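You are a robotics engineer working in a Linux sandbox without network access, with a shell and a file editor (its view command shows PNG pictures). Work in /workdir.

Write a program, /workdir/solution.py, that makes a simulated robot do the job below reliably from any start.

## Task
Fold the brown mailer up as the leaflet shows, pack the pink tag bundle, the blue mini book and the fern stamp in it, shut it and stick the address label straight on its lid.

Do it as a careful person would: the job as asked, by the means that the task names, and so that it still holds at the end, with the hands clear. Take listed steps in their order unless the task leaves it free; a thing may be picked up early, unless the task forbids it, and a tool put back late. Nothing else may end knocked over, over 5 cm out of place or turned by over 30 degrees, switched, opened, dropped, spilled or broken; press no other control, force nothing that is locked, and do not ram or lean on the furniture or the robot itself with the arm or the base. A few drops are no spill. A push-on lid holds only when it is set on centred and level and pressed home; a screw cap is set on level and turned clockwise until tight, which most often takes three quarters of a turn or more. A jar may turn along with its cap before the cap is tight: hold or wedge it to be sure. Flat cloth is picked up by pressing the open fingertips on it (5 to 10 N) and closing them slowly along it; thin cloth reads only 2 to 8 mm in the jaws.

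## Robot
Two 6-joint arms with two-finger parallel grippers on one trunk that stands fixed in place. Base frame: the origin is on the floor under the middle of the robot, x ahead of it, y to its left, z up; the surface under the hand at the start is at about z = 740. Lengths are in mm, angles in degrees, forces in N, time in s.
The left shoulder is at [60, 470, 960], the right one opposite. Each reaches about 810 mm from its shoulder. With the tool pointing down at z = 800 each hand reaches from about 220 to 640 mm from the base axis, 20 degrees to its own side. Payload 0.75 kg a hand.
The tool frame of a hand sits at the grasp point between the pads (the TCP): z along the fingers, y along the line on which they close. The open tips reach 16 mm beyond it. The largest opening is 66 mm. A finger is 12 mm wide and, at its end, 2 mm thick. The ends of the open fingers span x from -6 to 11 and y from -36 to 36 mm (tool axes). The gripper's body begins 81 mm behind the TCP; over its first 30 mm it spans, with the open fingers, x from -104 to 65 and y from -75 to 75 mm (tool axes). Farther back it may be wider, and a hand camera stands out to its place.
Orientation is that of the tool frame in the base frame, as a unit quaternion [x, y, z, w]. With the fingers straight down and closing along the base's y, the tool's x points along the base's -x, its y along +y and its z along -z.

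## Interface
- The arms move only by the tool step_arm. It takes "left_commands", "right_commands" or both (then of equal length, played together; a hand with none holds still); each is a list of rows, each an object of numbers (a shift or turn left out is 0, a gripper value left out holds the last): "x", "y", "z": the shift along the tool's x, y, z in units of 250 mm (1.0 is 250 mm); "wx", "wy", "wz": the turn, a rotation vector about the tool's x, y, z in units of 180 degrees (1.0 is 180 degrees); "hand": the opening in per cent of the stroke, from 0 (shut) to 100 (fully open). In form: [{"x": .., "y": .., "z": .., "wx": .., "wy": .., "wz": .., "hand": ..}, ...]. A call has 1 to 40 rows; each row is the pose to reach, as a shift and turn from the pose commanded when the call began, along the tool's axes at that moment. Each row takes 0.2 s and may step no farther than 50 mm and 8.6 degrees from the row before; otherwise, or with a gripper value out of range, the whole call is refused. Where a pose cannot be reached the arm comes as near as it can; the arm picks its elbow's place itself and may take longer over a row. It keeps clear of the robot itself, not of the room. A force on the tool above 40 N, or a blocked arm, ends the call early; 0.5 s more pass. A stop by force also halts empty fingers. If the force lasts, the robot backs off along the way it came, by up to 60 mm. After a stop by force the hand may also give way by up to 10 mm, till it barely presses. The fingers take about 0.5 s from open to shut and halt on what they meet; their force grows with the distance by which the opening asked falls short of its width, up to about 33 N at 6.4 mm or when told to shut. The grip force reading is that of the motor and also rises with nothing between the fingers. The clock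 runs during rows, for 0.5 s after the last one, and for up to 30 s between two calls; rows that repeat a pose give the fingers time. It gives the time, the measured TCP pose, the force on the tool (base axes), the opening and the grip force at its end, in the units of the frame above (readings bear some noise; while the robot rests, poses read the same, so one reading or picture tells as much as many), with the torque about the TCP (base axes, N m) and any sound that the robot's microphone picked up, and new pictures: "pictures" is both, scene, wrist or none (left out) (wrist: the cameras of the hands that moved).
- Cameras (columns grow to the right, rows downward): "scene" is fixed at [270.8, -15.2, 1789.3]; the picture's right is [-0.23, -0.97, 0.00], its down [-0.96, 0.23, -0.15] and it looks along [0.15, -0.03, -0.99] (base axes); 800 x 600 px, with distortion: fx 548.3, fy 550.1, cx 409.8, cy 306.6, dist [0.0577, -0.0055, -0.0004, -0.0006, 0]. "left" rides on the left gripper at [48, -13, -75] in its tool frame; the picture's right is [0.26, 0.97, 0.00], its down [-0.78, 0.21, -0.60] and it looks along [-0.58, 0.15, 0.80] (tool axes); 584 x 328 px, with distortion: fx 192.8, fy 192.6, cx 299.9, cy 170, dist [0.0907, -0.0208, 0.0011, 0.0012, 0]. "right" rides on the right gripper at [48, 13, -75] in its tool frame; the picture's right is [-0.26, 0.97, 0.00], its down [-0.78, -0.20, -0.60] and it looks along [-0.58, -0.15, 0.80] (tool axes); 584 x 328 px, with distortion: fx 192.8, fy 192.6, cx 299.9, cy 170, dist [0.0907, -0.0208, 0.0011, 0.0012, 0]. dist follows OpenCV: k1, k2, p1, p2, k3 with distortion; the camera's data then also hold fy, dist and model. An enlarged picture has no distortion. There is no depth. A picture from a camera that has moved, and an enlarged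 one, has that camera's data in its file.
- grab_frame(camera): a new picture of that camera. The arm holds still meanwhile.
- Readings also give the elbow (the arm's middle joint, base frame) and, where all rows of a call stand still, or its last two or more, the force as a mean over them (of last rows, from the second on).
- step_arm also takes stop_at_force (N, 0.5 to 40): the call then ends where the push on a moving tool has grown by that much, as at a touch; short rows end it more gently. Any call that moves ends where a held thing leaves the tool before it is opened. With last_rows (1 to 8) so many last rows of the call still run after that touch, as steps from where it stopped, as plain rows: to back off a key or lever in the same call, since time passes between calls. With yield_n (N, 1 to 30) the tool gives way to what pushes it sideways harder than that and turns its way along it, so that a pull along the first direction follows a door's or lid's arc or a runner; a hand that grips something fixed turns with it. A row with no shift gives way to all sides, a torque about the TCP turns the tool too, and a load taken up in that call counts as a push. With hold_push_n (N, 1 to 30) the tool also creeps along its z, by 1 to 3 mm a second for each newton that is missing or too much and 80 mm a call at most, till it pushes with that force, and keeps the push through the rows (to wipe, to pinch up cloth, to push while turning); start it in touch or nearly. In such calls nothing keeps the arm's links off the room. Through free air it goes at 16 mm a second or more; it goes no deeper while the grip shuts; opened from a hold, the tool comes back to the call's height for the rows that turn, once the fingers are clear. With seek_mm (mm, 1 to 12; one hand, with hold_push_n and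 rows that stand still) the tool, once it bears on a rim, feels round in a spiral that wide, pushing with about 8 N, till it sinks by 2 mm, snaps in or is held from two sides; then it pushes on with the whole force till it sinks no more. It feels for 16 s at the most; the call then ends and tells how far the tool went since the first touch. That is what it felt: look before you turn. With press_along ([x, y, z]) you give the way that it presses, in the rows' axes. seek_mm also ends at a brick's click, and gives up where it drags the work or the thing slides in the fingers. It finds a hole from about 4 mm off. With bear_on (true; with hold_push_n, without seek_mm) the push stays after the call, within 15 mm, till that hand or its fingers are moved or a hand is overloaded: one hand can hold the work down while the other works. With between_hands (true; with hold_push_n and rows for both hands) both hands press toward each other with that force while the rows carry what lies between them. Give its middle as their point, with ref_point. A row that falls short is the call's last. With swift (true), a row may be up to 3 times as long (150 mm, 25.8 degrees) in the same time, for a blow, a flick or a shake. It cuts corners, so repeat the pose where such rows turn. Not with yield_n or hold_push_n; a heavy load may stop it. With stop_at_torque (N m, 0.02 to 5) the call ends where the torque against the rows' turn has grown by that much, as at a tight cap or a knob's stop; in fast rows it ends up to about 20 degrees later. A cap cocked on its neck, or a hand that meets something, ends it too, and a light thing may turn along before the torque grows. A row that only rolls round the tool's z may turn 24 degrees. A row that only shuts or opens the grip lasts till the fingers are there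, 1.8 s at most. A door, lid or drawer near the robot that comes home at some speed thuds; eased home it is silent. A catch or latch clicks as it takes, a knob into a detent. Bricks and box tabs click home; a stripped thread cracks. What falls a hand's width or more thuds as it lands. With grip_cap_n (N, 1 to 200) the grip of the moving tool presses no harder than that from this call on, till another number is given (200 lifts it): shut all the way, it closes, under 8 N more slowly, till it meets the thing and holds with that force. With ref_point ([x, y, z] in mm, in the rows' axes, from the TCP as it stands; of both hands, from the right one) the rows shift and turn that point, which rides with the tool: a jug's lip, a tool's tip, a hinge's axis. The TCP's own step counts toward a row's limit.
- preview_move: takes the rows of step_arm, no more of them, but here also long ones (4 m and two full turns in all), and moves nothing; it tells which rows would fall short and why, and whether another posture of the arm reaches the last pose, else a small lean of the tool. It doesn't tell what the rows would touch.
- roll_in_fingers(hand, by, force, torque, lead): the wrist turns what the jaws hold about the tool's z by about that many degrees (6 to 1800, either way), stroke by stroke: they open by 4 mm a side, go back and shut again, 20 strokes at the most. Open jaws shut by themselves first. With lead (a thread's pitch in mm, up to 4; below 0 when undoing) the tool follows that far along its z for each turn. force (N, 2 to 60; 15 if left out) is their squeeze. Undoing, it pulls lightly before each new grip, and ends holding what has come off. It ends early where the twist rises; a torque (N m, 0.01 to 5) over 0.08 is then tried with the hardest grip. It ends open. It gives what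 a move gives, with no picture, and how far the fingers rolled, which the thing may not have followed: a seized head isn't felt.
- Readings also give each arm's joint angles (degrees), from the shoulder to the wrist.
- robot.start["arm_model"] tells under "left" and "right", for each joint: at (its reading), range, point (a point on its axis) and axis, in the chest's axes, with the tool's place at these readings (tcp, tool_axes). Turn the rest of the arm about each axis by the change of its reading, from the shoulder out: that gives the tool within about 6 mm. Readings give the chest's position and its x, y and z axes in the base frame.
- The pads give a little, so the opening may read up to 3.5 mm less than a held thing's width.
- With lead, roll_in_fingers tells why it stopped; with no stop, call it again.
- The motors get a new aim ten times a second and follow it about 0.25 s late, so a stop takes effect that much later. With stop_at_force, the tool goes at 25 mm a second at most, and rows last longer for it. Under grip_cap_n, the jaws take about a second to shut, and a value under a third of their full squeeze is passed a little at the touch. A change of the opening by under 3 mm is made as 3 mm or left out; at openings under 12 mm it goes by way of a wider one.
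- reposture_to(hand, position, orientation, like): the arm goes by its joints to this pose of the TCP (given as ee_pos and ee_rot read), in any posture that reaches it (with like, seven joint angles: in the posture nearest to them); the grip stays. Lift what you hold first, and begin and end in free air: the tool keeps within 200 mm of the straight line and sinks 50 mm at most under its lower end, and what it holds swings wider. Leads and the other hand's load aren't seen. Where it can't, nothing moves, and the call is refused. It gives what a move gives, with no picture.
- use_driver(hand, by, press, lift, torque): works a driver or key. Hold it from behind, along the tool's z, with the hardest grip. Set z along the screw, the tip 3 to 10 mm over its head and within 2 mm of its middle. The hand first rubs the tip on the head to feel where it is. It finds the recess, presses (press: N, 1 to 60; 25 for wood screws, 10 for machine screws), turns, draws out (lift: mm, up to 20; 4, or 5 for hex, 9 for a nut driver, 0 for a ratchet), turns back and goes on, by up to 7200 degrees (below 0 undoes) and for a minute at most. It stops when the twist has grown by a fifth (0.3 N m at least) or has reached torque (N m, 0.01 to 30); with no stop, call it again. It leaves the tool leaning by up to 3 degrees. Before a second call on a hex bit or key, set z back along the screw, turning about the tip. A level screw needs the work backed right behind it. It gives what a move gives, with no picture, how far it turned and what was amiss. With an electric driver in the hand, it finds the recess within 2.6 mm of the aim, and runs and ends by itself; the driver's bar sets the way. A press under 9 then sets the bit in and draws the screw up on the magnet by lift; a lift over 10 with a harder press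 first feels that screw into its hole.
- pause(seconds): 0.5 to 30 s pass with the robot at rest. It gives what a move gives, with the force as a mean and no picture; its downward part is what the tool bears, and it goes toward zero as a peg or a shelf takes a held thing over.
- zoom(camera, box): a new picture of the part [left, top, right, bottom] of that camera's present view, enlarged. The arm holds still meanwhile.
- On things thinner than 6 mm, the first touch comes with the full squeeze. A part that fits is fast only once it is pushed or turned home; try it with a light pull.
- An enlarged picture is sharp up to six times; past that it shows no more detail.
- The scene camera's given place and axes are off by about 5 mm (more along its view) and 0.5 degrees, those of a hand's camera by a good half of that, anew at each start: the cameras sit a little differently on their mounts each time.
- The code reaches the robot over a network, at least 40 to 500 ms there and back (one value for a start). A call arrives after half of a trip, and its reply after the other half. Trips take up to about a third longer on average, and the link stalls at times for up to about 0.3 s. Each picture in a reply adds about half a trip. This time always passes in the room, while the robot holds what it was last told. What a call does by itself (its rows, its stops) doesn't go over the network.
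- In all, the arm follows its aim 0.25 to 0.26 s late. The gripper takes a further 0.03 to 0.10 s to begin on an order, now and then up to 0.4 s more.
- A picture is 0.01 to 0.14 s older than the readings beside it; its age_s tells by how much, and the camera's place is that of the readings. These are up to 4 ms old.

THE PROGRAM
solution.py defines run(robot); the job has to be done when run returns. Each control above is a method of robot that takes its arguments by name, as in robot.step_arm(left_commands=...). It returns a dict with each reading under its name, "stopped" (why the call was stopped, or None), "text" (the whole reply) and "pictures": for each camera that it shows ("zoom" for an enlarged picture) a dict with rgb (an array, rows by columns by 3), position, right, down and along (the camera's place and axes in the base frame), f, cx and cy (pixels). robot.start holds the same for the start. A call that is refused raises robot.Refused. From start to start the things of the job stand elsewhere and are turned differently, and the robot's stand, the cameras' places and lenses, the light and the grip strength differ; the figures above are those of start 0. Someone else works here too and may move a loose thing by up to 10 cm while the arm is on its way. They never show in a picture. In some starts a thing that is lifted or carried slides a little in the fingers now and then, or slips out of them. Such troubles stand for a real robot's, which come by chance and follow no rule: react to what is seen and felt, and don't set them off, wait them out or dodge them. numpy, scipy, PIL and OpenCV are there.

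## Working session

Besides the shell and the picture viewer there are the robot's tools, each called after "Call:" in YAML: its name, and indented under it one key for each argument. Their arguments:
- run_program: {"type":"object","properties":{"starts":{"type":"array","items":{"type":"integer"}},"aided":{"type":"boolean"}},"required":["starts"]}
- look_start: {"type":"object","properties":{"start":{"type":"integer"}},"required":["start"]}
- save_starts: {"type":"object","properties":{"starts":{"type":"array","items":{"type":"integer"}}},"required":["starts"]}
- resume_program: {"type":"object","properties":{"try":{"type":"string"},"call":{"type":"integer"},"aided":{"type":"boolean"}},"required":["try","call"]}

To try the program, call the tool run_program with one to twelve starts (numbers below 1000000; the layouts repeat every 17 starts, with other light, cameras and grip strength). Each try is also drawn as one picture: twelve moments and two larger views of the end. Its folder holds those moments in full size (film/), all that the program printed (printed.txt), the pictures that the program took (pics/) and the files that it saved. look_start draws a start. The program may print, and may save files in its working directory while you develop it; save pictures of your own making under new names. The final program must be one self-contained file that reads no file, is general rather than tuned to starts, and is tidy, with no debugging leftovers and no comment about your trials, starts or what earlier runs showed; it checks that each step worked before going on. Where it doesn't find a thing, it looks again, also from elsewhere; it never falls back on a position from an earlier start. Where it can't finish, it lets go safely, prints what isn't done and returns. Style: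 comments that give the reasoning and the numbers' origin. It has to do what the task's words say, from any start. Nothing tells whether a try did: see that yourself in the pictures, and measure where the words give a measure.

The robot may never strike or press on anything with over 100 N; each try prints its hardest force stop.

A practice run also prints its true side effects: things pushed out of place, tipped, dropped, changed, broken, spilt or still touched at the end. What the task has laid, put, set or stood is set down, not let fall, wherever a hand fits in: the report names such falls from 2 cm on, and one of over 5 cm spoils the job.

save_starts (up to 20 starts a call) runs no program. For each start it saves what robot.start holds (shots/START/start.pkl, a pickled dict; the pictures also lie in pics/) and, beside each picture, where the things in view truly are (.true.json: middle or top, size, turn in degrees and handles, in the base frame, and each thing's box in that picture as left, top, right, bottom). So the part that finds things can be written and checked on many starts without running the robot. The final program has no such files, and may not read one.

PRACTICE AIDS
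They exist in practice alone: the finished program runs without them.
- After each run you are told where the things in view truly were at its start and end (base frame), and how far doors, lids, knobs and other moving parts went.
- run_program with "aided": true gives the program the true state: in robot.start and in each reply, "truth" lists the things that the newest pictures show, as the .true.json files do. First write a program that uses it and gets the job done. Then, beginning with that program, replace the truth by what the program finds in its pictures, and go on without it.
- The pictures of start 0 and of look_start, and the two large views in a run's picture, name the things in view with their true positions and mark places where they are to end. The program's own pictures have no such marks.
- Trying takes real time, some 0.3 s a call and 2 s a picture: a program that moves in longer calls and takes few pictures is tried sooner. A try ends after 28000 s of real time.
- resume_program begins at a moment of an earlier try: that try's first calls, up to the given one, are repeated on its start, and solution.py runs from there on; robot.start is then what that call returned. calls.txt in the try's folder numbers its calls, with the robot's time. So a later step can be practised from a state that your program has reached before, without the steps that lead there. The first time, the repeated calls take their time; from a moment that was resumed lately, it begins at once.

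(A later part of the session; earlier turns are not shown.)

Call:
run_program:
  starts: [1,3,5,6,7,8,10,12,13,14,15,16]
  aided: true

```text
start 1: the program ran to its end; ended at 877 s after 505 calls; force stops 0; side effects: none; picture: runs/063_start1/film.png
truly, at the start (base frame, mm): brown mailer middle [297.0, 7.0, 741.0], turned -95.0 degrees; pink tag bundle middle [409.0, 372.0, 748.0], turned -71.0 degrees; brown mailer inside top [301.0, 7.0, 743.0], turned -95.0 degrees; blue mini book middle [505.0, 379.0, 748.0], turned -99.0 degrees; fern stamp middle [319.0, 349.0, 748.0], turned -8.0 degrees; address label middle [422.0, -306.0, 815.0], turned -98.0 degrees; brown mailer left inner wall middle [317.0, 215.0, 741.0], turned to 0.0 degrees (shut 90.0, open 0.0); brown mailer left wall top middle [313.0, 176.0, 741.0], turned to 0.0 degrees (shut 90.0, open 0.0); brown mailer right outer wall middle [285.0, -122.0, 741.0], turned to 0.0 degrees (shut 90.0, open 0.0); brown mailer left outer wall middle [310.0, 136.0, 741.0], turned to 0.0 degrees (shut 90.0, open 0.0); brown mailer right wall top middle [281.0, -162.0, 741.0], turned to 0.0 degrees (shut 90.0, open 0.0); brown mailer right front ear middle [190.0, -101.0, 741.0], turned to -0.0 degrees (shut 90.0, open 0.0); brown mailer front wall middle [200.0, 16.0, 741.0], turned to 0.0 degrees (shut 90.0, open 0.0); brown mailer right back ear middle [382.0, -119.0, 741.0], turned to 0.0 degrees (shut 90.0, open 0.0); brown mailer back wall middle [395.0, -2.0, 741.0], turned to -0.0 degrees (shut 90.0, open 0.0); brown mailer left back ear middle [405.0, 115.0, 741.0], turned to 0.0 degrees (shut 90.0, open 0.0)
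truly, at the end (base frame, mm): brown mailer middle [339.0, 81.0, 742.0], turned -91.0 degrees; pink tag bundle middle [409.0, 372.0, 748.0], turned -71.0 degrees; brown mailer inside top [343.0, 81.0, 743.0], turned -91.0 degrees; blue mini book middle [505.0, 379.0, 748.0], turned -99.0 degrees; fern stamp middle [320.0, 352.0, 748.0], turned -11.0 degrees; address label middle [408.0, -336.0, 815.0], turned -88.0 degrees; brown mailer left lid wing middle [326.0, 190.0, 832.0], turned to 1.6 degrees (shut 90.0, open 0.0); label feeder middle [446.0, -335.0, 777.0], turned -88.0 degrees; brown mailer left inner wall middle [342.0, 290.0, 742.0], turned to -0.1 degrees (shut 90.0, open 0.0); brown mailer left wall top middle [341.0, 250.0, 742.0], turned to 0.2 degrees (shut 90.0, open 0.0); brown mailer left front ear middle [259.0, 196.0, 774.0], turned to -29.0 degrees (shut 90.0, open 0.0); brown mailer left back ear middle [403.0, 195.0, 779.0], turned to -24.4 degrees (shut 90.0, open 0.0); brown mailer left outer wall middle [340.0, 211.0, 742.0], turned to -0.3 degrees (shut 90.0, open 0.0); brown mailer right inner wall middle [336.0, -129.0, 742.0], turned to -0.0 degrees (shut 90.0, open 0.0); brown mailer tuck flap middle [238.0, 82.0, 865.0], turned to -0.5 degrees (shut 90.0, open 0.0); brown mailer lid middle [325.0, 81.0, 833.0], turned to 54.4 degrees (shut 90.0, open 0.0)
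truly, parts that move: brown mailer left inner wall turns from 90 (shut) to 0 (open) degrees: 0 at the start, -0.1 to 0.5 on the way, -0.1 at the end; brown mailer left wall top turns from 90 (shut) to 0 (open) degrees: 0 at the start, -0.1 to 1.2 on the way, 0.2 at the end; brown mailer right outer wall turns from 90 (shut) to 0 (open) degrees: 0 at the start, -3.4 to 0.8 on the way, 0.1 at the end; brown mailer left outer wall turns from 90 (shut) to 0 (open) degrees: 0 at the start, -1.1 to 1 on the way, -0.3 at the end; brown mailer right wall top turns from 90 (shut) to 0 (open) degrees: 0 at the start, -0.2 to 1.2 on the way, 0.3 at the end; brown mailer right front ear turns from 90 (shut) to 0 (open) degrees: -0 at the start, -56 to -0 on the way, -24 at the end; brown mailer front wall turns from 90 (shut) to 0 (open) degrees: 0 at the start, 0 to 154.3 on the way, 78.5 at the end; brown mailer right back ear turns from 90 (shut) to 0 (open) degrees: 0 at the start, -53.2 to 0 on the way, -14 at the end

start 3: the program ran to its end; ended at 876 s after 501 calls; force stops 1, the hardest at 46 N; side effects: none; picture: runs/063_start3/film.png
truly, at the start (base frame, mm): brown mailer middle [312.0, 33.0, 741.0], turned -69.0 degrees; pink tag bundle middle [489.0, 337.0, 748.0], turned -91.0 degrees; brown mailer inside top [316.0, 35.0, 743.0], turned -69.0 degrees; blue mini book middle [568.0, 337.0, 748.0], turned -81.0 degrees; fern stamp middle [389.0, 274.0, 748.0], turned 96.0 degrees; address label middle [434.0, -364.0, 815.0], turned -100.0 degrees; brown mailer right front ear middle [263.0, -111.0, 741.0], turned to -0.0 degrees (shut 90.0, open 0.0); brown mailer right outer wall middle [358.0, -88.0, 741.0], turned to 0.0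 degrees (shut 90.0, open 0.0); brown mailer front wall middle [221.0, -1.0, 741.0], turned to 0.0 degrees (shut 90.0, open 0.0); brown mailer right wall top middle [372.0, -126.0, 741.0], turned to 0.0 degrees (shut 90.0, open 0.0); brown mailer right inner wall middle [386.0, -163.0, 741.0], turned to 0.0 degrees (shut 90.0, open 0.0); brown mailer left lid wing middle [456.0, 204.0, 741.0], turned to 0.0 degrees (shut 90.0, open 0.0); brown mailer left back ear middle [361.0, 177.0, 741.0], turned to 0.0 degrees (shut 90.0, open 0.0); brown mailer right back ear middle [444.0, -43.0, 741.0], turned to 0.0 degrees (shut 90.0, open 0.0); brown mailer back wall middle [404.0, 68.0, 741.0], turned to -0.0 degrees (shut 90.0, open 0.0); brown mailer left inner wall middle [239.0, 229.0, 741.0], turned to 0.0 degrees (shut 90.0, open 0.0)
truly, at the end (base frame, mm): brown mailer middle [311.0, -24.0, 742.0], turned -90.0 degrees; pink tag bundle middle [489.0, 337.0, 748.0], turned -91.0 degrees; brown mailer inside top [315.0, -24.0, 743.0], turned -90.0 degrees; blue mini book middle [568.0, 337.0, 748.0], turned -81.0 degrees; fern stamp middle [402.0, 274.0, 748.0], turned 118.0 degrees; address label middle [434.0, -364.0, 815.0], turned -100.0 degrees; brown mailer right lid wing middle [416.0, -134.0, 867.0], turned to -1.4 degrees (shut 90.0, open 0.0); brown mailer left lid wing middle [415.0, 85.0, 868.0], turned to 1.2 degrees (shut 90.0, open 0.0); brown mailer right inner wall middle [311.0, -233.0, 742.0], turned to 0.0 degrees (shut 90.0, open 0.0); brown mailer left inner wall middle [312.0, 185.0, 742.0], turned to 0.1 degrees (shut 90.0, open 0.0); label feeder middle [472.0, -371.0, 777.0], turned -100.0 degrees; brown mailer right wall top middle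 [311.0, -194.0, 742.0], turned to 0.2 degrees (shut 90.0, open 0.0); brown mailer left wall top middle [312.0, 145.0, 742.0], turned to 0.1 degrees (shut 90.0, open 0.0); brown mailer right front ear middle [239.0, -140.0, 776.0], turned to -19.6 degrees (shut 90.0, open 0.0); brown mailer right back ear middle [358.0, -115.0, 784.0], turned to 88.5 degrees (shut 90.0, open 0.0); brown mailer left back ear middle [358.0, 66.0, 784.0], turned to 89.0 degrees (shut 90.0, open 0.0)
truly, parts that move: brown mailer right front ear turns from 90 (shut) to 0 (open) degrees: -0 at the start, -39 to -0 on the way, -19.6 at the end; brown mailer right outer wall turns from 90 (shut) to 0 (open) degrees: 0 at the start, -3.2 to 0.4 on the way, -0 at the end; brown mailer front wall turns from 90 (shut) to 0 (open) degrees: 0 at the start, 0 to 149.7 on the way, 87.3 at the end; brown mailer right wall top turns from 90 (shut) to 0 (open) degrees: 0 at the start, -0.1 to 1.4 on the way, 0.2 at the end; brown mailer right inner wall turns from 90 (shut) to 0 (open) degrees: 0 at the start, 0 to 2 on the way, 0 at the end; brown mailer left lid wing turns from 90 (shut) to 0 (open) degrees: 0 at the start, -5.8 to 30.7 on the way, 1.2 at the end; brown mailer left back ear turns from 90 (shut) to 0 (open) degrees: 0 at the start, -17.6 to 149.7 on the way, 89 at the end; brown mailer right back ear turns from 90 (shut) to 0 (open) degrees: 0 at the start, -36.2 to 150.4 on the way, 88.5 at the end

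start 5: the program ran to its end; ended at 907 s after 468 calls; force stops 0; side effects: none; picture: runs/063_start5/film.png
truly, at the start (base frame, mm): brown mailer middle [280.0, -38.0, 741.0], turned -74.0 degrees; pink tag bundle middle [434.0, 328.0, 748.0], turned -90.0 degrees; brown mailer inside top [283.0, -37.0, 743.0], turned -74.0 degrees; blue mini book middle [542.0, 295.0, 748.0], turned 105.0 degrees; fern stamp middle [354.0, 337.0, 748.0], turned -81.0 degrees; address label middle [403.0, -382.0, 815.0], turned -60.0 degrees; brown mailer right outer wall middle [316.0, -163.0, 741.0], turned to 0.0 degrees (shut 90.0, open 0.0); brown mailer right back ear middle [405.0, -124.0, 741.0], turned to 0.0 degrees (shut 90.0, open 0.0); brown mailer right wall top middle [327.0, -201.0, 741.0], turned to 0.0 degrees (shut 90.0, open 0.0); brown mailer back wall middle [374.0, -10.0, 741.0], turned to -0.0 degrees (shut 90.0, open 0.0); brown mailer right inner wall middle [338.0, -239.0, 741.0], turned to 0.0 degrees (shut 90.0, open 0.0); brown mailer right front ear middle [220.0, -178.0, 741.0], turned to -0.0 degrees (shut 90.0, open 0.0); brown mailer front wall middle [186.0, -65.0, 741.0], turned to 0.0 degrees (shut 90.0, open 0.0); brown mailer right lid wing middle [497.0, -88.0, 741.0], turned to 0.0 degrees (shut 90.0, open 0.0); brown mailer lid middle [466.0, 17.0, 741.0], turned to -0.0 degrees (shut 90.0, open 0.0); brown mailer left back ear middle [339.0, 102.0, 741.0], turned to 0.0 degrees (shut 90.0, open 0.0)
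truly, at the end (base frame, mm): brown mailer middle [332.0, -5.0, 742.0], turned -89.0 degrees; pink tag bundle middle [434.0, 328.0, 748.0], turned -90.0 degrees; brown mailer inside top [336.0, -5.0, 743.0], turned -89.0 degrees; blue mini book middle [542.0, 295.0, 748.0], turned 105.0 degrees; fern stamp middle [354.0, 337.0, 748.0], turned -81.0 degrees; address label middle [402.0, -383.0, 815.0], turned -59.0 degrees; label feeder middle [434.0, -363.0, 777.0], turned -59.0 degrees; brown mailer left lid wing middle [415.0, 106.0, 873.0], turned to 3.7 degrees (shut 90.0, open 0.0); brown mailer right lid wing middle [421.0, -113.0, 872.0], turned to -1.5 degrees (shut 90.0, open 0.0); brown mailer right inner wall middle [336.0, -214.0, 742.0], turned to 0.1 degrees (shut 90.0, open 0.0); brown mailer left inner wall middle [329.0, 204.0, 742.0], turned to 0.1 degrees (shut 90.0, open 0.0); brown mailer left wall top middle [330.0, 165.0, 742.0], turned to 0.1 degrees (shut 90.0, open 0.0); brown mailer right wall top middle [335.0, -175.0, 742.0], turned to 1.1 degrees (shut 90.0, open 0.0); brown mailer right front ear middle [255.0, -122.0, 774.0], turned to -19.1 degrees (shut 90.0, open 0.0); brown mailer left front ear middle [253.0, 110.0, 774.0], turned to -17.6 degrees (shut 90.0, open 0.0); brown mailer left outer wall middle [330.0, 125.0, 741.0], turned to 0.0 degrees (shut 90.0, open 0.0)
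truly, parts that move: brown mailer right outer wall turns from 90 (shut) to 0 (open) degrees: 0 at the start, -3.5 to 0.1 on the way, -0 at the end; brown mailer right back ear turns from 90 (shut) to 0 (open) degrees: 0 at the start, -52 to 0 on the way, -28 at the end; brown mailer right wall top turns from 90 (shut) to 0 (open) degrees: 0 at the start, -0.2 to 2.4 on the way, 1.1 at the end; brown mailer back wall turns from 90 (shut) to 0 (open) degrees: -0 at the start, -0 to 154.9 on the way, 79.2 at the end; brown mailer right inner wall turns from 90 (shut) to 0 (open) degrees: 0 at the start, 0 to 2.2 on the way, 0.1 at the end; brown mailer right front ear turns from 90 (shut) to 0 (open) degrees: -0 at the start, -37.2 to -0 on the way, -19.1 at the end; brown mailer front wall turns from 90 (shut) to 0 (open) degrees: 0 at the start, 0 to 149.2 on the way, 76.3 at the end; brown mailer right lid wing turns from 90 (shut) to 0 (open) degrees: 0 at the start, -1.5 to 0 on the way, -1.5 at the end

start 6: the program ran to its end; ended at 1231 s after 713 calls; force stops 2, the hardest at 42 N; side effects: none; picture: runs/063_start6/film.png
truly, at the start (base frame, mm): brown mailer middle [317.0, 68.0, 741.0], turned -85.0 degrees; pink tag bundle middle [465.0, 350.0, 748.0], turned -93.0 degrees; brown mailer inside top [321.0, 69.0, 743.0], turned -85.0 degrees; blue mini book middle [562.0, 365.0, 748.0], turned -102.0 degrees; fern stamp middle [355.0, 401.0, 748.0], turned 43.0 degrees; address label middle [463.0, -277.0, 815.0], turned -118.0 degrees; brown mailer right outer wall middle [329.0, -61.0, 741.0], turned to 0.0 degrees (shut 90.0, open 0.0); brown mailer right front ear middle [231.0, -57.0, 741.0], turned to -0.0 degrees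 (shut 90.0, open 0.0); brown mailer right wall top middle [332.0, -101.0, 741.0], turned to 0.0 degrees (shut 90.0, open 0.0); brown mailer front wall middle [220.0, 60.0, 741.0], turned to 0.0 degrees (shut 90.0, open 0.0); brown mailer right inner wall middle [336.0, -140.0, 741.0], turned to 0.0 degrees (shut 90.0, open 0.0); brown mailer right back ear middle [424.0, -41.0, 741.0], turned to 0.0 degrees (shut 90.0, open 0.0); brown mailer back wall middle [415.0, 77.0, 741.0], turned to -0.0 degrees (shut 90.0, open 0.0); brown mailer left front ear middle [211.0, 177.0, 741.0], turned to -0.0 degrees (shut 90.0, open 0.0); brown mailer left outer wall middle [306.0, 198.0, 741.0], turned to 0.0 degrees (shut 90.0, open 0.0); brown mailer left inner wall middle [299.0, 277.0, 741.0], turned to 0.0 degrees (shut 90.0, open 0.0)
truly, at the end (base frame, mm): brown mailer middle [284.0, 47.0, 741.0], turned -111.0 degrees; pink tag bundle middle [465.0, 350.0, 748.0], turned -93.0 degrees; brown mailer inside top [288.0, 45.0, 743.0], turned -111.0 degrees; blue mini book middle [562.0, 365.0, 748.0], turned -102.0 degrees; fern stamp middle [355.0, 401.0, 748.0], turned 43.0 degrees; address label middle [463.0, -277.0, 815.0], turned -118.0 degrees; brown mailer right lid wing middle [319.0, -83.0, 873.0], turned to -0.4 degrees (shut 90.0, open 0.0); brown mailer left wall top middle [335.0, 179.0, 800.0], turned to 41.3 degrees (shut 90.0, open 0.0); brown mailer left inner wall middle [323.0, 148.0, 818.0], turned to 66.4 degrees (shut 90.0, open 0.0); brown mailer left lid wing middle [396.0, 122.0, 874.0], turned to 1.3 degrees (shut 90.0, open 0.0); label feeder middle [497.0, -295.0, 777.0], turned -118.0 degrees; brown mailer left outer wall middle [326.0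, 157.0, 769.0], turned to 49.1 degrees (shut 90.0, open 0.0); brown mailer left front ear middle [283.0, 146.0, 779.0], turned to 84.9 degrees (shut 90.0, open 0.0); brown mailer right inner wall middle [210.0, -149.0, 742.0], turned to 0.0 degrees (shut 90.0, open 0.0); brown mailer left back ear middle [353.0, 118.0, 780.0], turned to 88.0 degrees (shut 90.0, open 0.0); brown mailer tuck flap middle [369.0, 15.0, 965.0], turned to 0.0 degrees (shut 90.0, open 0.0)
truly, parts that move: brown mailer right outer wall turns from 90 (shut) to 0 (open) degrees: 0 at the start, -3.2 to 2.7 on the way, -0 at the end; brown mailer right front ear turns from 90 (shut) to 0 (open) degrees: -0 at the start, -51.5 to 143.8 on the way, 85.2 at the end; brown mailer right wall top turns from 90 (shut) to 0 (open) degrees: 0 at the start, -0.2 to 1 on the way, 0.1 at the end; brown mailer front wall turns from 90 (shut) to 0 (open) degrees: 0 at the start, 0 to 153 on the way, 85.4 at the end; brown mailer right inner wall turns from 90 (shut) to 0 (open) degrees: 0 at the start, 0 to 1.5 on the way, 0 at the end; brown mailer right back ear turns from 90 (shut) to 0 (open) degrees: 0 at the start, -12.2 to 148.9 on the way, 87.4 at the end; brown mailer back wall turns from 90 (shut) to 0 (open) degrees: -0 at the start, -0 to 83.6 on the way, 82.8 at the end; brown mailer left front ear turns from 90 (shut) to 0 (open) degrees: -0 at the start, -51.5 to 142.4 on the way, 84.9 at the end

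start 7: the program ran to its end; ended at 1052 s after 569 calls; force stops 0; side effects: none; picture: runs/063_start7/film.png
truly, at the start (base frame, mm): brown mailer middle [311.0, -17.0, 741.0], turned -67.0 degrees; pink tag bundle middle [466.0, 357.0, 748.0], turned -101.0 degrees; brown mailer inside top [314.0, -15.0, 743.0], turned -67.0 degrees; blue mini book middle [568.0, 340.0, 748.0], turned -75.0 degrees; fern stamp middle [354.0, 334.0, 748.0], turned -9.0 degrees; address label middle [494.0, -429.0, 815.0], turned -53.0 degrees; brown mailer right outer wall middle [360.0, -137.0, 741.0], turned to 0.0 degrees (shut 90.0, open 0.0); brown mailer right wall top middle [376.0, -173.0, 741.0], turned to 0.0 degrees (shut 90.0, open 0.0); brown mailer right front ear middle [266.0, -162.0, 741.0], turned to -0.0 degrees (shut 90.0, open 0.0); brown mailer right back ear middle [445.0, -88.0, 741.0], turned to 0.0 degrees (shut 90.0, open 0.0); brown mailer front wall middle [220.0, -54.0, 741.0], turned to 0.0 degrees (shut 90.0, open 0.0); brown mailer back wall middle [401.0, 21.0, 741.0], turned to -0.0 degrees (shut 90.0, open 0.0); brown mailer right inner wall middle [391.0, -210.0, 741.0], turned to 0.0 degrees (shut 90.0, open 0.0); brown mailer left lid wing middle [448.0, 159.0, 741.0], turned to 0.0 degrees (shut 90.0, open 0.0); brown mailer left back ear middle [355.0, 129.0, 741.0], turned to 0.0 degrees (shut 90.0, open 0.0); brown mailer right lid wing middle [532.0, -43.0, 741.0], turned to 0.0 degrees (shut 90.0, open 0.0)
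truly, at the end (base frame, mm): brown mailer middle [303.0, -7.0, 741.0], turned -95.0 degrees; pink tag bundle middle [466.0, 357.0, 748.0], turned -101.0 degrees; brown mailer inside top [307.0, -7.0, 743.0], turned -95.0 degrees; blue mini book middle [568.0, 340.0, 748.0], turned -75.0 degrees; fern stamp middle [354.0, 334.0, 748.0], turned -9.0 degrees; address label middle [494.0, -429.0, 815.0], turned -53.0 degrees; brown mailer left inner wall middle [317.0, 152.0, 835.0], turned to 18.8 degrees (shut 90.0, open 0.0); brown mailer right lid wing middle [364.0, -122.0, 874.0], turned to -0.8 degrees (shut 90.0, open 0.0); brown mailer left lid wing middle [383.0, 96.0, 874.0], turned to 1.4 degrees (shut 90.0, open 0.0); brown mailer left wall top middle [316.0, 137.0, 799.0], turned to 0.9 degrees (shut 90.0, open 0.0); brown mailer right inner wall middle [284.0, -215.0, 742.0], turned to 0.1 degrees (shut 90.0, open 0.0); brown mailer right wall top middle [287.0, -176.0, 742.0], turned to 0.1 degrees (shut 90.0, open 0.0); brown mailer left outer wall middle [313.0, 111.0, 769.0], turned to 48.4 degrees (shut 90.0, open 0.0); brown mailer left front ear middle [273.0, 91.0, 780.0], turned to 80.8 degrees (shut 90.0, open 0.0); brown mailer right back ear middle [331.0, -100.0, 779.0], turned to 88.5 degrees (shut 90.0, open 0.0); brown mailer left back ear middle [347.0, 82.0, 779.0], turned to 85.8 degrees (shut 90.0, open 0.0)
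truly, parts that move: brown mailer right outer wall turns from 90 (shut) to 0 (open) degrees: 0 at the start, -3.6 to 1.7 on the way, 0.2 at the end; brown mailer right wall top turns from 90 (shut) to 0 (open) degrees: 0 at the start, -0.2 to 1.1 on the way, 0.1 at the end; brown mailer right front ear turns from 90 (shut) to 0 (open) degrees: -0 at the start, -28.1 to 144.7 on the way, 86.3 at the end; brown mailer right back ear turns from 90 (shut) to 0 (open) degrees: 0 at the start, -27.8 to 149.4 on the way, 88.5 at the end; brown mailer front wall turns from 90 (shut) to 0 (open) degrees: 0 at the start, 0 to 147.6 on the way, 82.9 at the end; brown mailer back wall turns from 90 (shut) to 0 (open) degrees: -0 at the start, -0 to 148 on the way, 85.9 at the end; brown mailer right inner wall turns from 90 (shut) to 0 (open) degrees: 0 at the start, 0 to 1.7 on the way, 0.1 at the end; brown mailer left lid wing turns from 90 (shut) to 0 (open) degrees: 0 at the start, -5.9 to 30.6 on the way, 1.4 at the end

start 8: the program ran to its end; ended at 1718 s after 968 calls; force stops 0; side effects: none; picture: runs/063_start8/film.png
truly, at the start (base frame, mm): brown mailer middle [266.0, 2.0, 741.0], turned -117.0 degrees; pink tag bundle middle [432.0, 343.0, 748.0], turned -98.0 degrees; brown mailer inside top [270.0, 0.0, 743.0], turned -117.0 degrees; blue mini book middle [527.0, 372.0, 748.0], turned 157.0 degrees; fern stamp middle [359.0, 321.0, 748.0], turned -77.0 degrees; address label middle [412.0, -326.0, 815.0], turned -81.0 degrees; brown mailer back wall middle [354.0, -43.0, 741.0], turned to -0.0 degrees (shut 90.0, open 0.0); brown mailer right back ear middle [299.0, -147.0, 741.0], turned to 0.0 degrees (shut 90.0, open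 0.0); brown mailer lid middle [440.0, -87.0, 741.0], turned to -0.0 degrees (shut 90.0, open 0.0); brown mailer right lid wing middle [390.0, -184.0, 741.0], turned to 0.0 degrees (shut 90.0, open 0.0); brown mailer left back ear middle [406.0, 63.0, 741.0], turned to 0.0 degrees (shut 90.0, open 0.0); brown mailer right outer wall middle [207.0, -114.0, 741.0], turned to 0.0 degrees (shut 90.0, open 0.0); brown mailer left lid wing middle [489.0, 11.0, 741.0], turned to 0.0 degrees (shut 90.0, open 0.0); brown mailer right wall top middle [189.0, -150.0, 741.0], turned to 0.0 degrees (shut 90.0, open 0.0); brown mailer left outer wall middle [325.0, 117.0, 741.0], turned to 0.0 degrees (shut 90.0, open 0.0); brown mailer tuck flap middle [522.0, -129.0, 741.0], turned to -0.0 degrees (shut 90.0, open 0.0)
truly, at the end (base frame, mm): brown mailer middle [357.0, 80.0, 741.0], turned -96.0 degrees; pink tag bundle middle [432.0, 343.0, 748.0], turned -98.0 degrees; brown mailer inside top [360.0, 80.0, 743.0], turned -96.0 degrees; blue mini book middle [527.0, 372.0, 748.0], turned 157.0 degrees; fern stamp middle [359.0, 321.0, 748.0], turned -77.0 degrees; address label middle [412.0, -326.0, 815.0], turned -81.0 degrees; label feeder middle [449.0, -320.0, 777.0], turned -81.0 degrees; brown mailer left lid wing middle [430.0, 183.0, 875.0], turned to 1.3 degrees (shut 90.0, open 0.0); brown mailer left wall top middle [366.0, 170.0, 815.0], turned to 81.0 degrees (shut 90.0, open 0.0); brown mailer right lid wing middle [409.0, -35.0, 875.0], turned to -0.7 degrees (shut 90.0, open 0.0); brown mailer right wall top middle [343.0, -58.0, 802.0], turned to 34.6 degrees (shut 90.0, open 0.0); brown mailer left front ear middle [331.0, 173.0, 777.0], turned to 89.6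 degrees (shut 90.0, open 0.0); brown mailer left outer wall middle [366.0, 173.0, 778.0], turned to 89.7 degrees (shut 90.0, open 0.0); brown mailer left inner wall middle [365.0, 166.0, 780.0], turned to 98.4 degrees (shut 90.0, open 0.0); brown mailer left back ear middle [400.0, 167.0, 777.0], turned to 89.6 degrees (shut 90.0, open 0.0); brown mailer right inner wall middle [346.0, -23.0, 814.0], turned to 80.0 degrees (shut 90.0, open 0.0)
truly, parts that move: brown mailer back wall turns from 90 (shut) to 0 (open) degrees: -0 at the start, -0 to 148 on the way, 89.4 at the end; brown mailer right back ear turns from 90 (shut) to 0 (open) degrees: 0 at the start, -27.8 to 149.7 on the way, 89 at the end; brown mailer lid turns from 90 (shut) to 0 (open) degrees: -0 at the start, -3.4 to 8.8 on the way, -0.2 at the end; brown mailer right lid wing turns from 90 (shut) to 0 (open) degrees: 0 at the start, -1.1 to 0 on the way, -0.7 at the end; brown mailer left back ear turns from 90 (shut) to 0 (open) degrees: 0 at the start, -14.3 to 148.9 on the way, 89.6 at the end; brown mailer right outer wall turns from 90 (shut) to 0 (open) degrees: 0 at the start, -2.6 to 90.4 on the way, 82.1 at the end; brown mailer left lid wing turns from 90 (shut) to 0 (open) degrees: 0 at the start, -6 to 30.3 on the way, 1.3 at the end; brown mailer right wall top turns from 90 (shut) to 0 (open) degrees: 0 at the start, -1.1 to 60.7 on the way, 34.6 at the end

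start 10: the program ran to its end; ended at 869 s after 479 calls; force stops 0; side effects: none; picture: runs/063_start10/film.png
truly, at the start (base frame, mm): brown mailer middle [306.0, 71.0, 741.0], turned -74.0 degrees; pink tag bundle middle [478.0, 359.0, 748.0], turned -87.0 degrees; brown mailer inside top [310.0, 72.0, 743.0], turned -74.0 degrees; blue mini book middle [577.0, 381.0, 748.0], turned -126.0 degrees; fern stamp middle [377.0, 341.0, 748.0], turned 160.0 degrees; address label middle [474.0, -335.0, 815.0], turned -61.0 degrees; brown mailer right outer wall middle [342.0, -54.0, 741.0], turned to 0.0 degrees (shut 90.0, open 0.0); brown mailer right wall top middle [353.0, -93.0, 741.0], turned to 0.0 degrees (shut 90.0, open 0.0); brown mailer right back ear middle [432.0, -16.0, 741.0], turned to 0.0 degrees (shut 90.0, open 0.0); brown mailer right inner wall middle [364.0, -130.0, 741.0], turned to 0.0 degrees (shut 90.0, open 0.0); brown mailer right front ear middle [246.0, -69.0, 741.0], turned to -0.0 degrees (shut 90.0, open 0.0); brown mailer back wall middle [401.0, 98.0, 741.0], turned to -0.0 degrees (shut 90.0, open 0.0); brown mailer front wall middle [212.0, 44.0, 741.0], turned to 0.0 degrees (shut 90.0, open 0.0); brown mailer right lid wing middle [524.0, 19.0, 741.0], turned to 0.0 degrees (shut 90.0, open 0.0); brown mailer lid middle [493.0, 125.0, 741.0], turned to -0.0 degrees (shut 90.0, open 0.0); brown mailer left outer wall middle [270.0, 196.0, 741.0], turned to 0.0 degrees (shut 90.0, open 0.0)
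truly, at the end (base frame, mm): brown mailer middle [354.0, 60.0, 742.0], turned -76.0 degrees; pink tag bundle middle [478.0, 359.0, 748.0], turned -87.0 degrees; brown mailer inside top [357.0, 61.0, 743.0], turned -76.0 degrees; blue mini book middle [577.0, 381.0, 748.0], turned -126.0 degrees; fern stamp middle [377.0, 341.0, 748.0], turned 160.0 degrees; address label middle [474.0, -336.0, 815.0], turned -60.0 degrees; brown mailer left lid wing middle [353.0, 173.0, 841.0], turned to 2.2 degrees (shut 90.0, open 0.0); brown mailer left inner wall middle [303.0, 263.0, 742.0], turned to 0.7 degrees (shut 90.0, open 0.0); brown mailer left wall top middle [312.0, 225.0, 742.0], turned to 1.0 degrees (shut 90.0, open 0.0); brown mailer left back ear middle [404.0, 192.0, 773.0], turned to -22.7 degrees (shut 90.0, open 0.0); label feeder middle [507.0, -317.0, 777.0], turned -60.0 degrees; brown mailer left outer wall middle [322.0, 186.0, 742.0], turned to -0.4 degrees (shut 90.0, open 0.0); brown mailer left front ear middle [248.0, 151.0, 774.0], turned to -29.0 degrees (shut 90.0, open 0.0); brown mailer right inner wall middle [404.0, -143.0, 742.0], turned to 0.0 degrees (shut 90.0, open 0.0); brown mailer right lid wing middle [406.0, -40.0, 841.0], turned to 1.5 degrees (shut 90.0, open 0.0); brown mailer right front ear middle [303.0, -70.0, 774.0], turned to -27.6 degrees (shut 90.0, open 0.0)
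truly, parts that move: brown mailer right outer wall turns from 90 (shut) to 0 (open) degrees: 0 at the start, -3.2 to 3 on the way, 0.1 at the end; brown mailer right wall top turns from 90 (shut) to 0 (open) degrees: 0 at the start, -0.2 to 1.5 on the way, 0.3 at the end; brown mailer right back ear turns from 90 (shut) to 0 (open) degrees: 0 at the start, -52.6 to 0.9 on the way, -8.2 at the end; brown mailer right inner wall turns from 90 (shut) to 0 (open) degrees: 0 at the start, 0 to 2.1 on the way, 0 at the end; brown mailer right front ear turns from 90 (shut) to 0 (open) degrees: -0 at the start, -54 to -0 on the way, -27.6 at the end; brown mailer back wall turns from 90 (shut) to 0 (open) degrees: -0 at the start, -0 to 155.1 on the way, 75.5 at the end; brown mailer front wall turns from 90 (shut) to 0 (open) degrees: 0 at the start, 0 to 153.7 on the way, 80.1 at the end; brown mailer right lid wing turns from 90 (shut) to 0 (open) degrees: 0 at the start, 0 to 8.5 on the way, 1.5 at the end

start 12: the program ran to its end; ended at 739 s after 427 calls; force stops 1, the hardest at 46 N; side effects: none; picture: runs/063_start12/film.png
truly, at the start (base frame, mm): brown mailer middle [314.0, -55.0, 741.0], turned -82.0 degrees; pink tag bundle middle [429.0, 337.0, 748.0], turned -74.0 degrees; brown mailer inside top [318.0, -54.0, 743.0], turned -82.0 degrees; blue mini book middle [544.0, 279.0, 748.0], turned -156.0 degrees; fern stamp middle [301.0, 296.0, 748.0], turned 91.0 degrees; address label middle [360.0, -397.0, 815.0], turned -87.0 degrees; brown mailer back wall middle [411.0, -42.0, 741.0], turned to -0.0 degrees (shut 90.0, open 0.0); brown mailer right outer wall middle [331.0, -184.0, 741.0], turned to 0.0 degrees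 (shut 90.0, open 0.0); brown mailer right back ear middle [425.0, -159.0, 741.0], turned to 0.0 degrees (shut 90.0, open 0.0); brown mailer front wall middle [217.0, -68.0, 741.0], turned to 0.0 degrees (shut 90.0, open 0.0); brown mailer left inner wall middle [287.0, 152.0, 741.0], turned to 0.0 degrees (shut 90.0, open 0.0); brown mailer left outer wall middle [297.0, 74.0, 741.0], turned to 0.0 degrees (shut 90.0, open 0.0); brown mailer left back ear middle [394.0, 74.0, 741.0], turned to 0.0 degrees (shut 90.0, open 0.0); brown mailer right wall top middle [336.0, -223.0, 741.0], turned to 0.0 degrees (shut 90.0, open 0.0); brown mailer right front ear middle [233.0, -184.0, 741.0], turned to -0.0 degrees (shut 90.0, open 0.0); brown mailer lid middle [507.0, -29.0, 741.0], turned to -0.0 degrees (shut 90.0, open 0.0)
truly, at the end (base frame, mm): brown mailer middle [317.0, -7.0, 742.0], turned -90.0 degrees; pink tag bundle middle [429.0, 337.0, 748.0], turned -74.0 degrees; brown mailer inside top [321.0, -7.0, 743.0], turned -90.0 degrees; blue mini book middle [544.0, 279.0, 748.0], turned -156.0 degrees; fern stamp middle [301.0, 296.0, 748.0], turned 91.0 degrees; address label middle [360.0, -397.0, 815.0], turned -87.0 degrees; label feeder middle [398.0, -395.0, 777.0], turned -87.0 degrees; brown mailer left lid wing middle [406.0, 103.0, 872.0], turned to 0.5 degrees (shut 90.0, open 0.0); brown mailer right lid wing middle [407.0, -116.0, 872.0], turned to -1.3 degrees (shut 90.0, open 0.0); brown mailer right inner wall middle [318.0, -216.0, 742.0], turned to 0.1 degrees (shut 90.0, open 0.0); brown mailer left inner wall middle [316.0, 203.0, 742.0], turned to 0.1 degrees (shut 90.0, open 0.0); brown mailer right wall top middle [318.0, -176.0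, 742.0], turned to 0.2 degrees (shut 90.0, open 0.0); brown mailer left wall top middle [316.0, 163.0, 742.0], turned to -0.1 degrees (shut 90.0, open 0.0); brown mailer right front ear middle [237.0, -122.0, 774.0], turned to -25.5 degrees (shut 90.0, open 0.0); brown mailer left front ear middle [236.0, 108.0, 774.0], turned to -25.6 degrees (shut 90.0, open 0.0); brown mailer right back ear middle [398.0, -121.0, 773.0], turned to -24.7 degrees (shut 90.0, open 0.0)
truly, parts that move: brown mailer back wall turns from 90 (shut) to 0 (open) degrees: -0 at the start, -0 to 153.9 on the way, 78 at the end; brown mailer right outer wall turns from 90 (shut) to 0 (open) degrees: 0 at the start, -2.9 to 0.3 on the way, -0 at the end; brown mailer right back ear turns from 90 (shut) to 0 (open) degrees: 0 at the start, -50.1 to 0 on the way, -24.7 at the end; brown mailer front wall turns from 90 (shut) to 0 (open) degrees: 0 at the start, 0 to 152.1 on the way, 78.3 at the end; brown mailer left inner wall turns from 90 (shut) to 0 (open) degrees: 0 at the start, 0 to 0.1 on the way, 0.1 at the end; brown mailer left outer wall turns from 90 (shut) to 0 (open) degrees: 0 at the start, 0 to 0.4 on the way, 0 at the end; brown mailer left back ear turns from 90 (shut) to 0 (open) degrees: 0 at the start, -24.8 to 150.1 on the way, 88.1 at the end; brown mailer right wall top turns from 90 (shut) to 0 (open) degrees: 0 at the start, -0.2 to 1.3 on the way, 0.2 at the end

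start 13: the program ran to its end; ended at 1357 s after 811 calls; force stops 0; side effects: none; picture: runs/063_start13/film.png
truly, at the start (base frame, mm): brown mailer middle [314.0, -12.0, 741.0], turned -112.0 degrees; pink tag bundle middle [476.0, 329.0, 748.0], turned -91.0 degrees; brown mailer inside top [317.0, -13.0, 743.0], turned -112.0 degrees; blue mini book middle [547.0, 353.0, 748.0], turned -86.0 degrees; fern stamp middle [371.0, 286.0, 748.0], turned -13.0 degrees; address label middle [408.0, -386.0, 815.0], turned -73.0 degrees; brown mailer right outer wall middle [265.0, -132.0, 741.0], turned to 0.0 degrees (shut 90.0, open 0.0); brown mailer right front ear middle [180.0, -85.0, 741.0], turned to -0.0 degrees (shut 90.0, open 0.0); brown mailer left inner wall middle [392.0, 182.0, 741.0], turned to 0.0 degrees (shut 90.0, open 0.0); brown mailer right wall top middle [250.0, -169.0, 741.0], turned to 0.0 degrees (shut 90.0, open 0.0); brown mailer front wall middle [223.0, 25.0, 741.0], turned to 0.0 degrees (shut 90.0, open 0.0); brown mailer right back ear middle [360.0, -157.0, 741.0], turned to 0.0 degrees (shut 90.0, open 0.0); brown mailer back wall middle [405.0, -48.0, 741.0], turned to -0.0 degrees (shut 90.0, open 0.0); brown mailer left wall top middle [377.0, 146.0, 741.0], turned to 0.0 degrees (shut 90.0, open 0.0); brown mailer right inner wall middle [236.0, -205.0, 741.0], turned to 0.0 degrees (shut 90.0, open 0.0); brown mailer left outer wall middle [362.0, 109.0, 741.0], turned to 0.0 degrees (shut 90.0, open 0.0)
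truly, at the end (base frame, mm): brown mailer middle [362.0, -20.0, 741.0], turned -90.0 degrees; pink tag bundle middle [365.0, -21.0, 751.0], turned 179.0 degrees; brown mailer inside top [366.0, -20.0, 743.0], turned -90.0 degrees; blue mini book middle [365.0, -21.0, 767.0], turned 180.0 degrees; fern stamp middle [389.0, 287.0, 748.0], turned -1.0 degrees; address label middle [408.0, -386.0, 815.0], turned -73.0 degrees; label feeder middle [445.0, -375.0, 777.0], turned -73.0 degrees; brown mailer right lid wing middle [426.0, -130.0, 875.0], turned to -0.8 degrees (shut 90.0, open 0.0); brown mailer left lid wing middle [426.0, 89.0, 875.0], turned to 0.6 degrees (shut 90.0, open 0.0); brown mailer right wall top middle [362.0, -110.0, 815.0], turned to 82.4 degrees (shut 90.0, open 0.0); brown mailer left wall top middle [363.0, 70.0, 815.0], turned to 81.4 degrees (shut 90.0, open 0.0); brown mailer right front ear middle [328.0, -110.0, 777.0], turned to 89.5 degrees (shut 90.0, open 0.0); brown mailer right outer wall middle [362.0, -114.0, 778.0], turned to 89.7 degrees (shut 90.0, open 0.0); brown mailer left front ear middle [328.0, 70.0, 777.0], turned to 89.6 degrees (shut 90.0, open 0.0); brown mailer left outer wall middle [363.0, 73.0, 778.0], turned to 89.7 degrees (shut 90.0, open 0.0); brown mailer right inner wall middle [362.0, -107.0, 779.0], turned to 97.0 degrees (shut 90.0, open 0.0)
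truly, parts that move: brown mailer right outer wall turns from 90 (shut) to 0 (open) degrees: 0 at the start, -4.5 to 90.4 on the way, 89.7 at the end; brown mailer right front ear turns from 90 (shut) to 0 (open) degrees: -0 at the start, -27.9 to 142.9 on the way, 89.5 at the end; brown mailer left inner wall turns from 90 (shut) to 0 (open) degrees: 0 at the start, 0 to 110.7 on the way, 98 at the end; brown mailer right wall top turns from 90 (shut) to 0 (open) degrees: 0 at the start, -0.8 to 98.3 on the way, 82.4 at the end; brown mailer front wall turns from 90 (shut) to 0 (open) degrees: 0 at the start, 0 to 146.9 on the way, 89.2 at the end; brown mailer right back ear turns from 90 (shut) to 0 (open) degrees: 0 at the start, -29.9 to 152 on the way, 89.6 at the end; brown mailer back wall turns from 90 (shut) to 0 (open) degrees: -0 at the start, -0 to 148.7 on the way, 89.2 at the end; brown mailer left wall top turns from 90 (shut) to 0 (open) degrees: 0 at the start, -1.1 to 94.3 on the way, 81.4 at the end

start 14: the program ran to its end; ended at 990 s after 534 calls; force stops 0; side effects: none; picture: runs/063_start14/film.png
truly, at the start (base frame, mm): brown mailer middle [291.0, -12.0, 741.0], turned -109.0 degrees; pink tag bundle middle [417.0, 371.0, 748.0], turned 78.0 degrees; brown mailer inside top [295.0, -13.0, 743.0], turned -109.0 degrees; blue mini book middle [528.0, 382.0, 748.0], turned -106.0 degrees; fern stamp middle [305.0, 394.0, 748.0], turned 147.0 degrees; address label middle [356.0, -355.0, 815.0], turned -91.0 degrees; brown mailer left inner wall middle [359.0, 185.0, 741.0], turned to 0.0 degrees (shut 90.0, open 0.0); brown mailer left wall top middle [346.0, 148.0, 741.0], turned to 0.0 degrees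 (shut 90.0, open 0.0); brown mailer back wall middle [383.0, -44.0, 741.0], turned to -0.0 degrees (shut 90.0, open 0.0); brown mailer front wall middle [198.0, 20.0, 741.0], turned to 0.0 degrees (shut 90.0, open 0.0); brown mailer left outer wall middle [333.0, 111.0, 741.0], turned to 0.0 degrees (shut 90.0, open 0.0); brown mailer right outer wall middle [248.0, -135.0, 741.0], turned to 0.0 degrees (shut 90.0, open 0.0); brown mailer left front ear middle [238.0, 131.0, 741.0], turned to -0.0 degrees (shut 90.0, open 0.0); brown mailer right back ear middle [344.0, -155.0, 741.0], turned to 0.0 degrees (shut 90.0, open 0.0); brown mailer right wall top middle [235.0, -173.0, 741.0], turned to 0.0 degrees (shut 90.0, open 0.0); brown mailer left back ear middle [421.0, 67.0, 741.0], turned to 0.0 degrees (shut 90.0, open 0.0)
truly, at the end (base frame, mm): brown mailer middle [309.0, -8.0, 742.0], turned -91.0 degrees; pink tag bundle middle [417.0, 371.0, 748.0], turned 78.0 degrees; brown mailer inside top [313.0, -8.0, 743.0], turned -91.0 degrees; blue mini book middle [528.0, 382.0, 748.0], turned -106.0 degrees; fern stamp middle [305.0, 394.0, 748.0], turned 147.0 degrees; address label middle [356.0, -355.0, 815.0], turned -91.0 degrees; label feeder middle [394.0, -356.0, 777.0], turned -91.0 degrees; brown mailer right lid wing middle [414.0, -120.0, 867.0], turned to -1.1 degrees (shut 90.0, open 0.0); brown mailer left lid wing middle [417.0, 99.0, 867.0], turned to 0.0 degrees (shut 90.0, open 0.0); brown mailer left inner wall middle [313.0, 201.0, 742.0], turned to 0.1 degrees (shut 90.0, open 0.0); brown mailer right inner wall middle [306.0, -217.0, 742.0], turned to 0.0 degrees (shut 90.0, open 0.0); brown mailer left wall top middle [312.0, 161.0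, 742.0], turned to 0.1 degrees (shut 90.0, open 0.0); brown mailer right wall top middle [307.0, -178.0, 742.0], turned to 0.1 degrees (shut 90.0, open 0.0); brown mailer right front ear middle [233.0, -122.0, 776.0], turned to -23.6 degrees (shut 90.0, open 0.0); brown mailer right back ear middle [355.0, -100.0, 784.0], turned to 88.3 degrees (shut 90.0, open 0.0); brown mailer left back ear middle [358.0, 81.0, 784.0], turned to 88.4 degrees (shut 90.0, open 0.0)
truly, parts that move: brown mailer left inner wall turns from 90 (shut) to 0 (open) degrees: 0 at the start, 0 to 0.1 on the way, 0.1 at the end; brown mailer left wall top turns from 90 (shut) to 0 (open) degrees: 0 at the start, -0.1 to 0.1 on the way, 0.1 at the end; brown mailer back wall turns from 90 (shut) to 0 (open) degrees: -0 at the start, -0 to 147.5 on the way, 70.5 at the end; brown mailer front wall turns from 90 (shut) to 0 (open) degrees: 0 at the start, 0 to 151.1 on the way, 87 at the end; brown mailer left outer wall turns from 90 (shut) to 0 (open) degrees: 0 at the start, 0 to 0.4 on the way, -0 at the end; brown mailer right outer wall turns from 90 (shut) to 0 (open) degrees: 0 at the start, -2.2 to 0.2 on the way, -0 at the end; brown mailer left front ear turns from 90 (shut) to 0 (open) degrees: -0 at the start, -44.6 to 145.2 on the way, 86.7 at the end; brown mailer right back ear turns from 90 (shut) to 0 (open) degrees: 0 at the start, -27.6 to 150.7 on the way, 88.3 at the end

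start 15: the program ran to its end; ended at 1546 s after 897 calls; force stops 0; side effects: parcel label is still touched; parcel lid is still touched; picture: runs/063_start15/film.png
truly, at the start (base frame, mm): brown mailer middle [310.0, 61.0, 741.0], turned -79.0 degrees; pink tag bundle middle [501.0, 339.0, 748.0], turned -115.0 degrees; brown mailer inside top [314.0, 62.0, 743.0], turned -79.0 degrees; blue mini book middle [600.0, 365.0, 748.0], turned 80.0 degrees; fern stamp middle [373.0, 380.0, 748.0], turned -32.0 degrees; address label middle [467.0, -340.0, 815.0], turned -101.0 degrees; brown mailer left inner wall middle [271.0, 267.0, 741.0], turned to 0.0 degrees (shut 90.0, open 0.0); brown mailer left wall top middle [278.0, 228.0, 741.0], turned to 0.0 degrees (shut 90.0, open 0.0); brown mailer left back ear middle [383.0, 195.0, 741.0], turned to 0.0 degrees (shut 90.0, open 0.0); brown mailer right outer wall middle [334.0, -66.0, 741.0], turned to 0.0 degrees (shut 90.0, open 0.0); brown mailer right front ear middle [237.0, -72.0, 741.0], turned to -0.0 degrees (shut 90.0, open 0.0); brown mailer front wall middle [214.0, 43.0, 741.0], turned to 0.0 degrees (shut 90.0, open 0.0); brown mailer left outer wall middle [286.0, 189.0, 741.0], turned to 0.0 degrees (shut 90.0, open 0.0); brown mailer right wall top middle [342.0, -105.0, 741.0], turned to 0.0 degrees (shut 90.0, open 0.0); brown mailer left lid wing middle [481.0, 205.0, 741.0], turned to 0.0 degrees (shut 90.0, open 0.0); brown mailer right back ear middle [427.0, -36.0, 741.0], turned to 0.0 degrees (shut 90.0, open 0.0)
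truly, at the end (base frame, mm): brown mailer middle [414.0, -102.0, 741.0], turned -88.0 degrees; pink tag bundle middle [415.0, -103.0, 751.0], turned -178.0 degrees; brown mailer inside top [418.0, -102.0, 743.0], turned -88.0 degrees; fern stamp middle [416.0, -101.0, 784.0], turned -177.0 degrees; address label middle [327.0, -302.0, 952.0], turned -72.0 degrees; brown mailer lid middle [414.0, -102.0, 812.0], turned to 91.5 degrees (shut 90.0, open 0.0); brown mailer back wall middle [475.0, -100.0, 778.0], turned to 90.7 degrees (shut 90.0, open 0.0); brown mailer right lid wing middle [418.0, -179.0, 785.0], turned to 100.4 degrees (shut 90.0, open 0.0); brown mailer right wall top middle [417.0, -192.0, 815.0], turned to 81.5 degrees (shut 90.0, open 0.0); brown mailer right inner wall middle [417.0, -188.0, 780.0], turned to 97.9 degrees (shut 90.0, open 0.0); brown mailer right back ear middle [450.0, -191.0, 776.0], turned to 89.6 degrees (shut 90.0, open 0.0); brown mailer left wall top middle [410.0, -12.0, 815.0], turned to 80.7 degrees (shut 90.0, open 0.0); brown mailer tuck flap middle [355.0, -104.0, 777.0], turned to 88.1 degrees (shut 90.0, open 0.0); brown mailer right outer wall middle [417.0, -196.0, 778.0], turned to 89.7 degrees (shut 90.0, open 0.0); brown mailer front wall middle [352.0, -105.0, 778.0], turned to 89.4 degrees (shut 90.0, open 0.0); brown mailer left inner wall middle [410.0, -16.0, 780.0], turned to 98.6 degrees (shut 90.0, open 0.0)
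truly, parts that move: brown mailer left inner wall turns from 90 (shut) to 0 (open) degrees: 0 at the start, 0 to 109.6 on the way, 98.6 at the end; brown mailer left wall top turns from 90 (shut) to 0 (open) degrees: 0 at the start, -1.4 to 93.2 on the way, 80.7 at the end; brown mailer left back ear turns from 90 (shut) to 0 (open) degrees: 0 at the start, -14.5 to 149.6 on the way, 89.6 at the end; brown mailer right outer wall turns from 90 (shut) to 0 (open) degrees: 0 at the start, -3.8 to 90.7 on the way, 89.7 at the end; brown mailer right front ear turns from 90 (shut) to 0 (open) degrees: -0 at the start, -38.8 to 145.3 on the way, 89.6 at the end; brown mailer front wall turns from 90 (shut) to 0 (open) degrees: 0 at the start, 0 to 149.6 on the way, 89.4 at the end; brown mailer left outer wall turns from 90 (shut) to 0 (open) degrees: 0 at the start, 0 to 93.3 on the way, 89.7 at the end; brown mailer right wall top turns from 90 (shut) to 0 (open) degrees: 0 at the start, -1.1 to 98.3 on the way, 81.5 at the end

start 16: the program ran to its end; ended at 1605 s after 904 calls; force stops 0; side effects: none; picture: runs/063_start16/film.png
truly, at the start (base frame, mm): brown mailer middle [332.0, -29.0, 741.0], turned -87.0 degrees; pink tag bundle middle [447.0, 401.0, 748.0], turned -108.0 degrees; brown mailer inside top [336.0, -29.0, 743.0], turned -87.0 degrees; blue mini book middle [540.0, 340.0, 748.0], turned 75.0 degrees; fern stamp middle [297.0, 290.0, 748.0], turned -36.0 degrees; address label middle [380.0, -379.0, 815.0], turned -65.0 degrees; brown mailer back wall middle [430.0, -23.0, 741.0], turned to -0.0 degrees (shut 90.0, open 0.0); brown mailer front wall middle [234.0, -35.0, 741.0], turned to 0.0 degrees (shut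 90.0, open 0.0); brown mailer right outer wall middle [339.0, -159.0, 741.0], turned to 0.0 degrees (shut 90.0, open 0.0); brown mailer right back ear middle [435.0, -141.0, 741.0], turned to 0.0 degrees (shut 90.0, open 0.0); brown mailer right front ear middle [242.0, -152.0, 741.0], turned to -0.0 degrees (shut 90.0, open 0.0); brown mailer left outer wall middle [324.0, 101.0, 741.0], turned to 0.0 degrees (shut 90.0, open 0.0); brown mailer right wall top middle [342.0, -199.0, 741.0], turned to 0.0 degrees (shut 90.0, open 0.0); brown mailer left back ear middle [421.0, 94.0, 741.0], turned to 0.0 degrees (shut 90.0, open 0.0); brown mailer left front ear middle [228.0, 83.0, 741.0], turned to -0.0 degrees (shut 90.0, open 0.0); brown mailer lid middle [526.0, -18.0, 741.0], turned to -0.0 degrees (shut 90.0, open 0.0)
truly, at the end (base frame, mm): brown mailer middle [361.0, -25.0, 741.0], turned -93.0 degrees; pink tag bundle middle [367.0, -26.0, 751.0], turned 177.0 degrees; brown mailer inside top [365.0, -25.0, 743.0], turned -93.0 degrees; blue mini book middle [366.0, -24.0, 767.0], turned -2.0 degrees; fern stamp middle [360.0, -24.0, 784.0], turned 177.0 degrees; address label middle [343.0, -45.0, 814.0], turned -91.0 degrees; label feeder middle [414.0, -363.0, 777.0], turned -65.0 degrees; brown mailer right wall top middle [357.0, -115.0, 815.0], turned to 83.2 degrees (shut 90.0, open 0.0); brown mailer left wall top middle [366.0, 65.0, 815.0], turned to 80.8 degrees (shut 90.0, open 0.0); brown mailer right outer wall middle [357.0, -119.0, 778.0], turned to 89.7 degrees (shut 90.0, open 0.0); brown mailer right front ear middle [323.0, -114.0, 777.0], turned to 89.6 degrees (shut 90.0, open 0.0); brown mailer right inner wall middle [357.0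, -112.0, 779.0], turned to 96.2 degrees (shut 90.0, open 0.0); brown mailer left front ear middle [332.0, 66.0, 777.0], turned to 89.6 degrees (shut 90.0, open 0.0); brown mailer left outer wall middle [366.0, 68.0, 778.0], turned to 89.7 degrees (shut 90.0, open 0.0); brown mailer right lid wing middle [359.0, -102.0, 785.0], turned to 100.2 degrees (shut 90.0, open 0.0); brown mailer right back ear middle [390.0, -117.0, 776.0], turned to 89.6 degrees (shut 90.0, open 0.0)
truly, parts that move: brown mailer back wall turns from 90 (shut) to 0 (open) degrees: -0 at the start, -0.1 to 148.2 on the way, 90.6 at the end; brown mailer front wall turns from 90 (shut) to 0 (open) degrees: 0 at the start, 0 to 153.6 on the way, 89.5 at the end; brown mailer right outer wall turns from 90 (shut) to 0 (open) degrees: 0 at the start, -5.6 to 90.6 on the way, 89.7 at the end; brown mailer right back ear turns from 90 (shut) to 0 (open) degrees: 0 at the start, -28.1 to 149.5 on the way, 89.6 at the end; brown mailer right front ear turns from 90 (shut) to 0 (open) degrees: -0 at the start, -53.4 to 148.2 on the way, 89.6 at the end; brown mailer left outer wall turns from 90 (shut) to 0 (open) degrees: 0 at the start, 0 to 93.1 on the way, 89.7 at the end; brown mailer right wall top turns from 90 (shut) to 0 (open) degrees: 0 at the start, -1.1 to 98.3 on the way, 83.2 at the end; brown mailer left back ear turns from 90 (shut) to 0 (open) degrees: 0 at the start, -13.2 to 146.5 on the way, 89.6 at the end
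```

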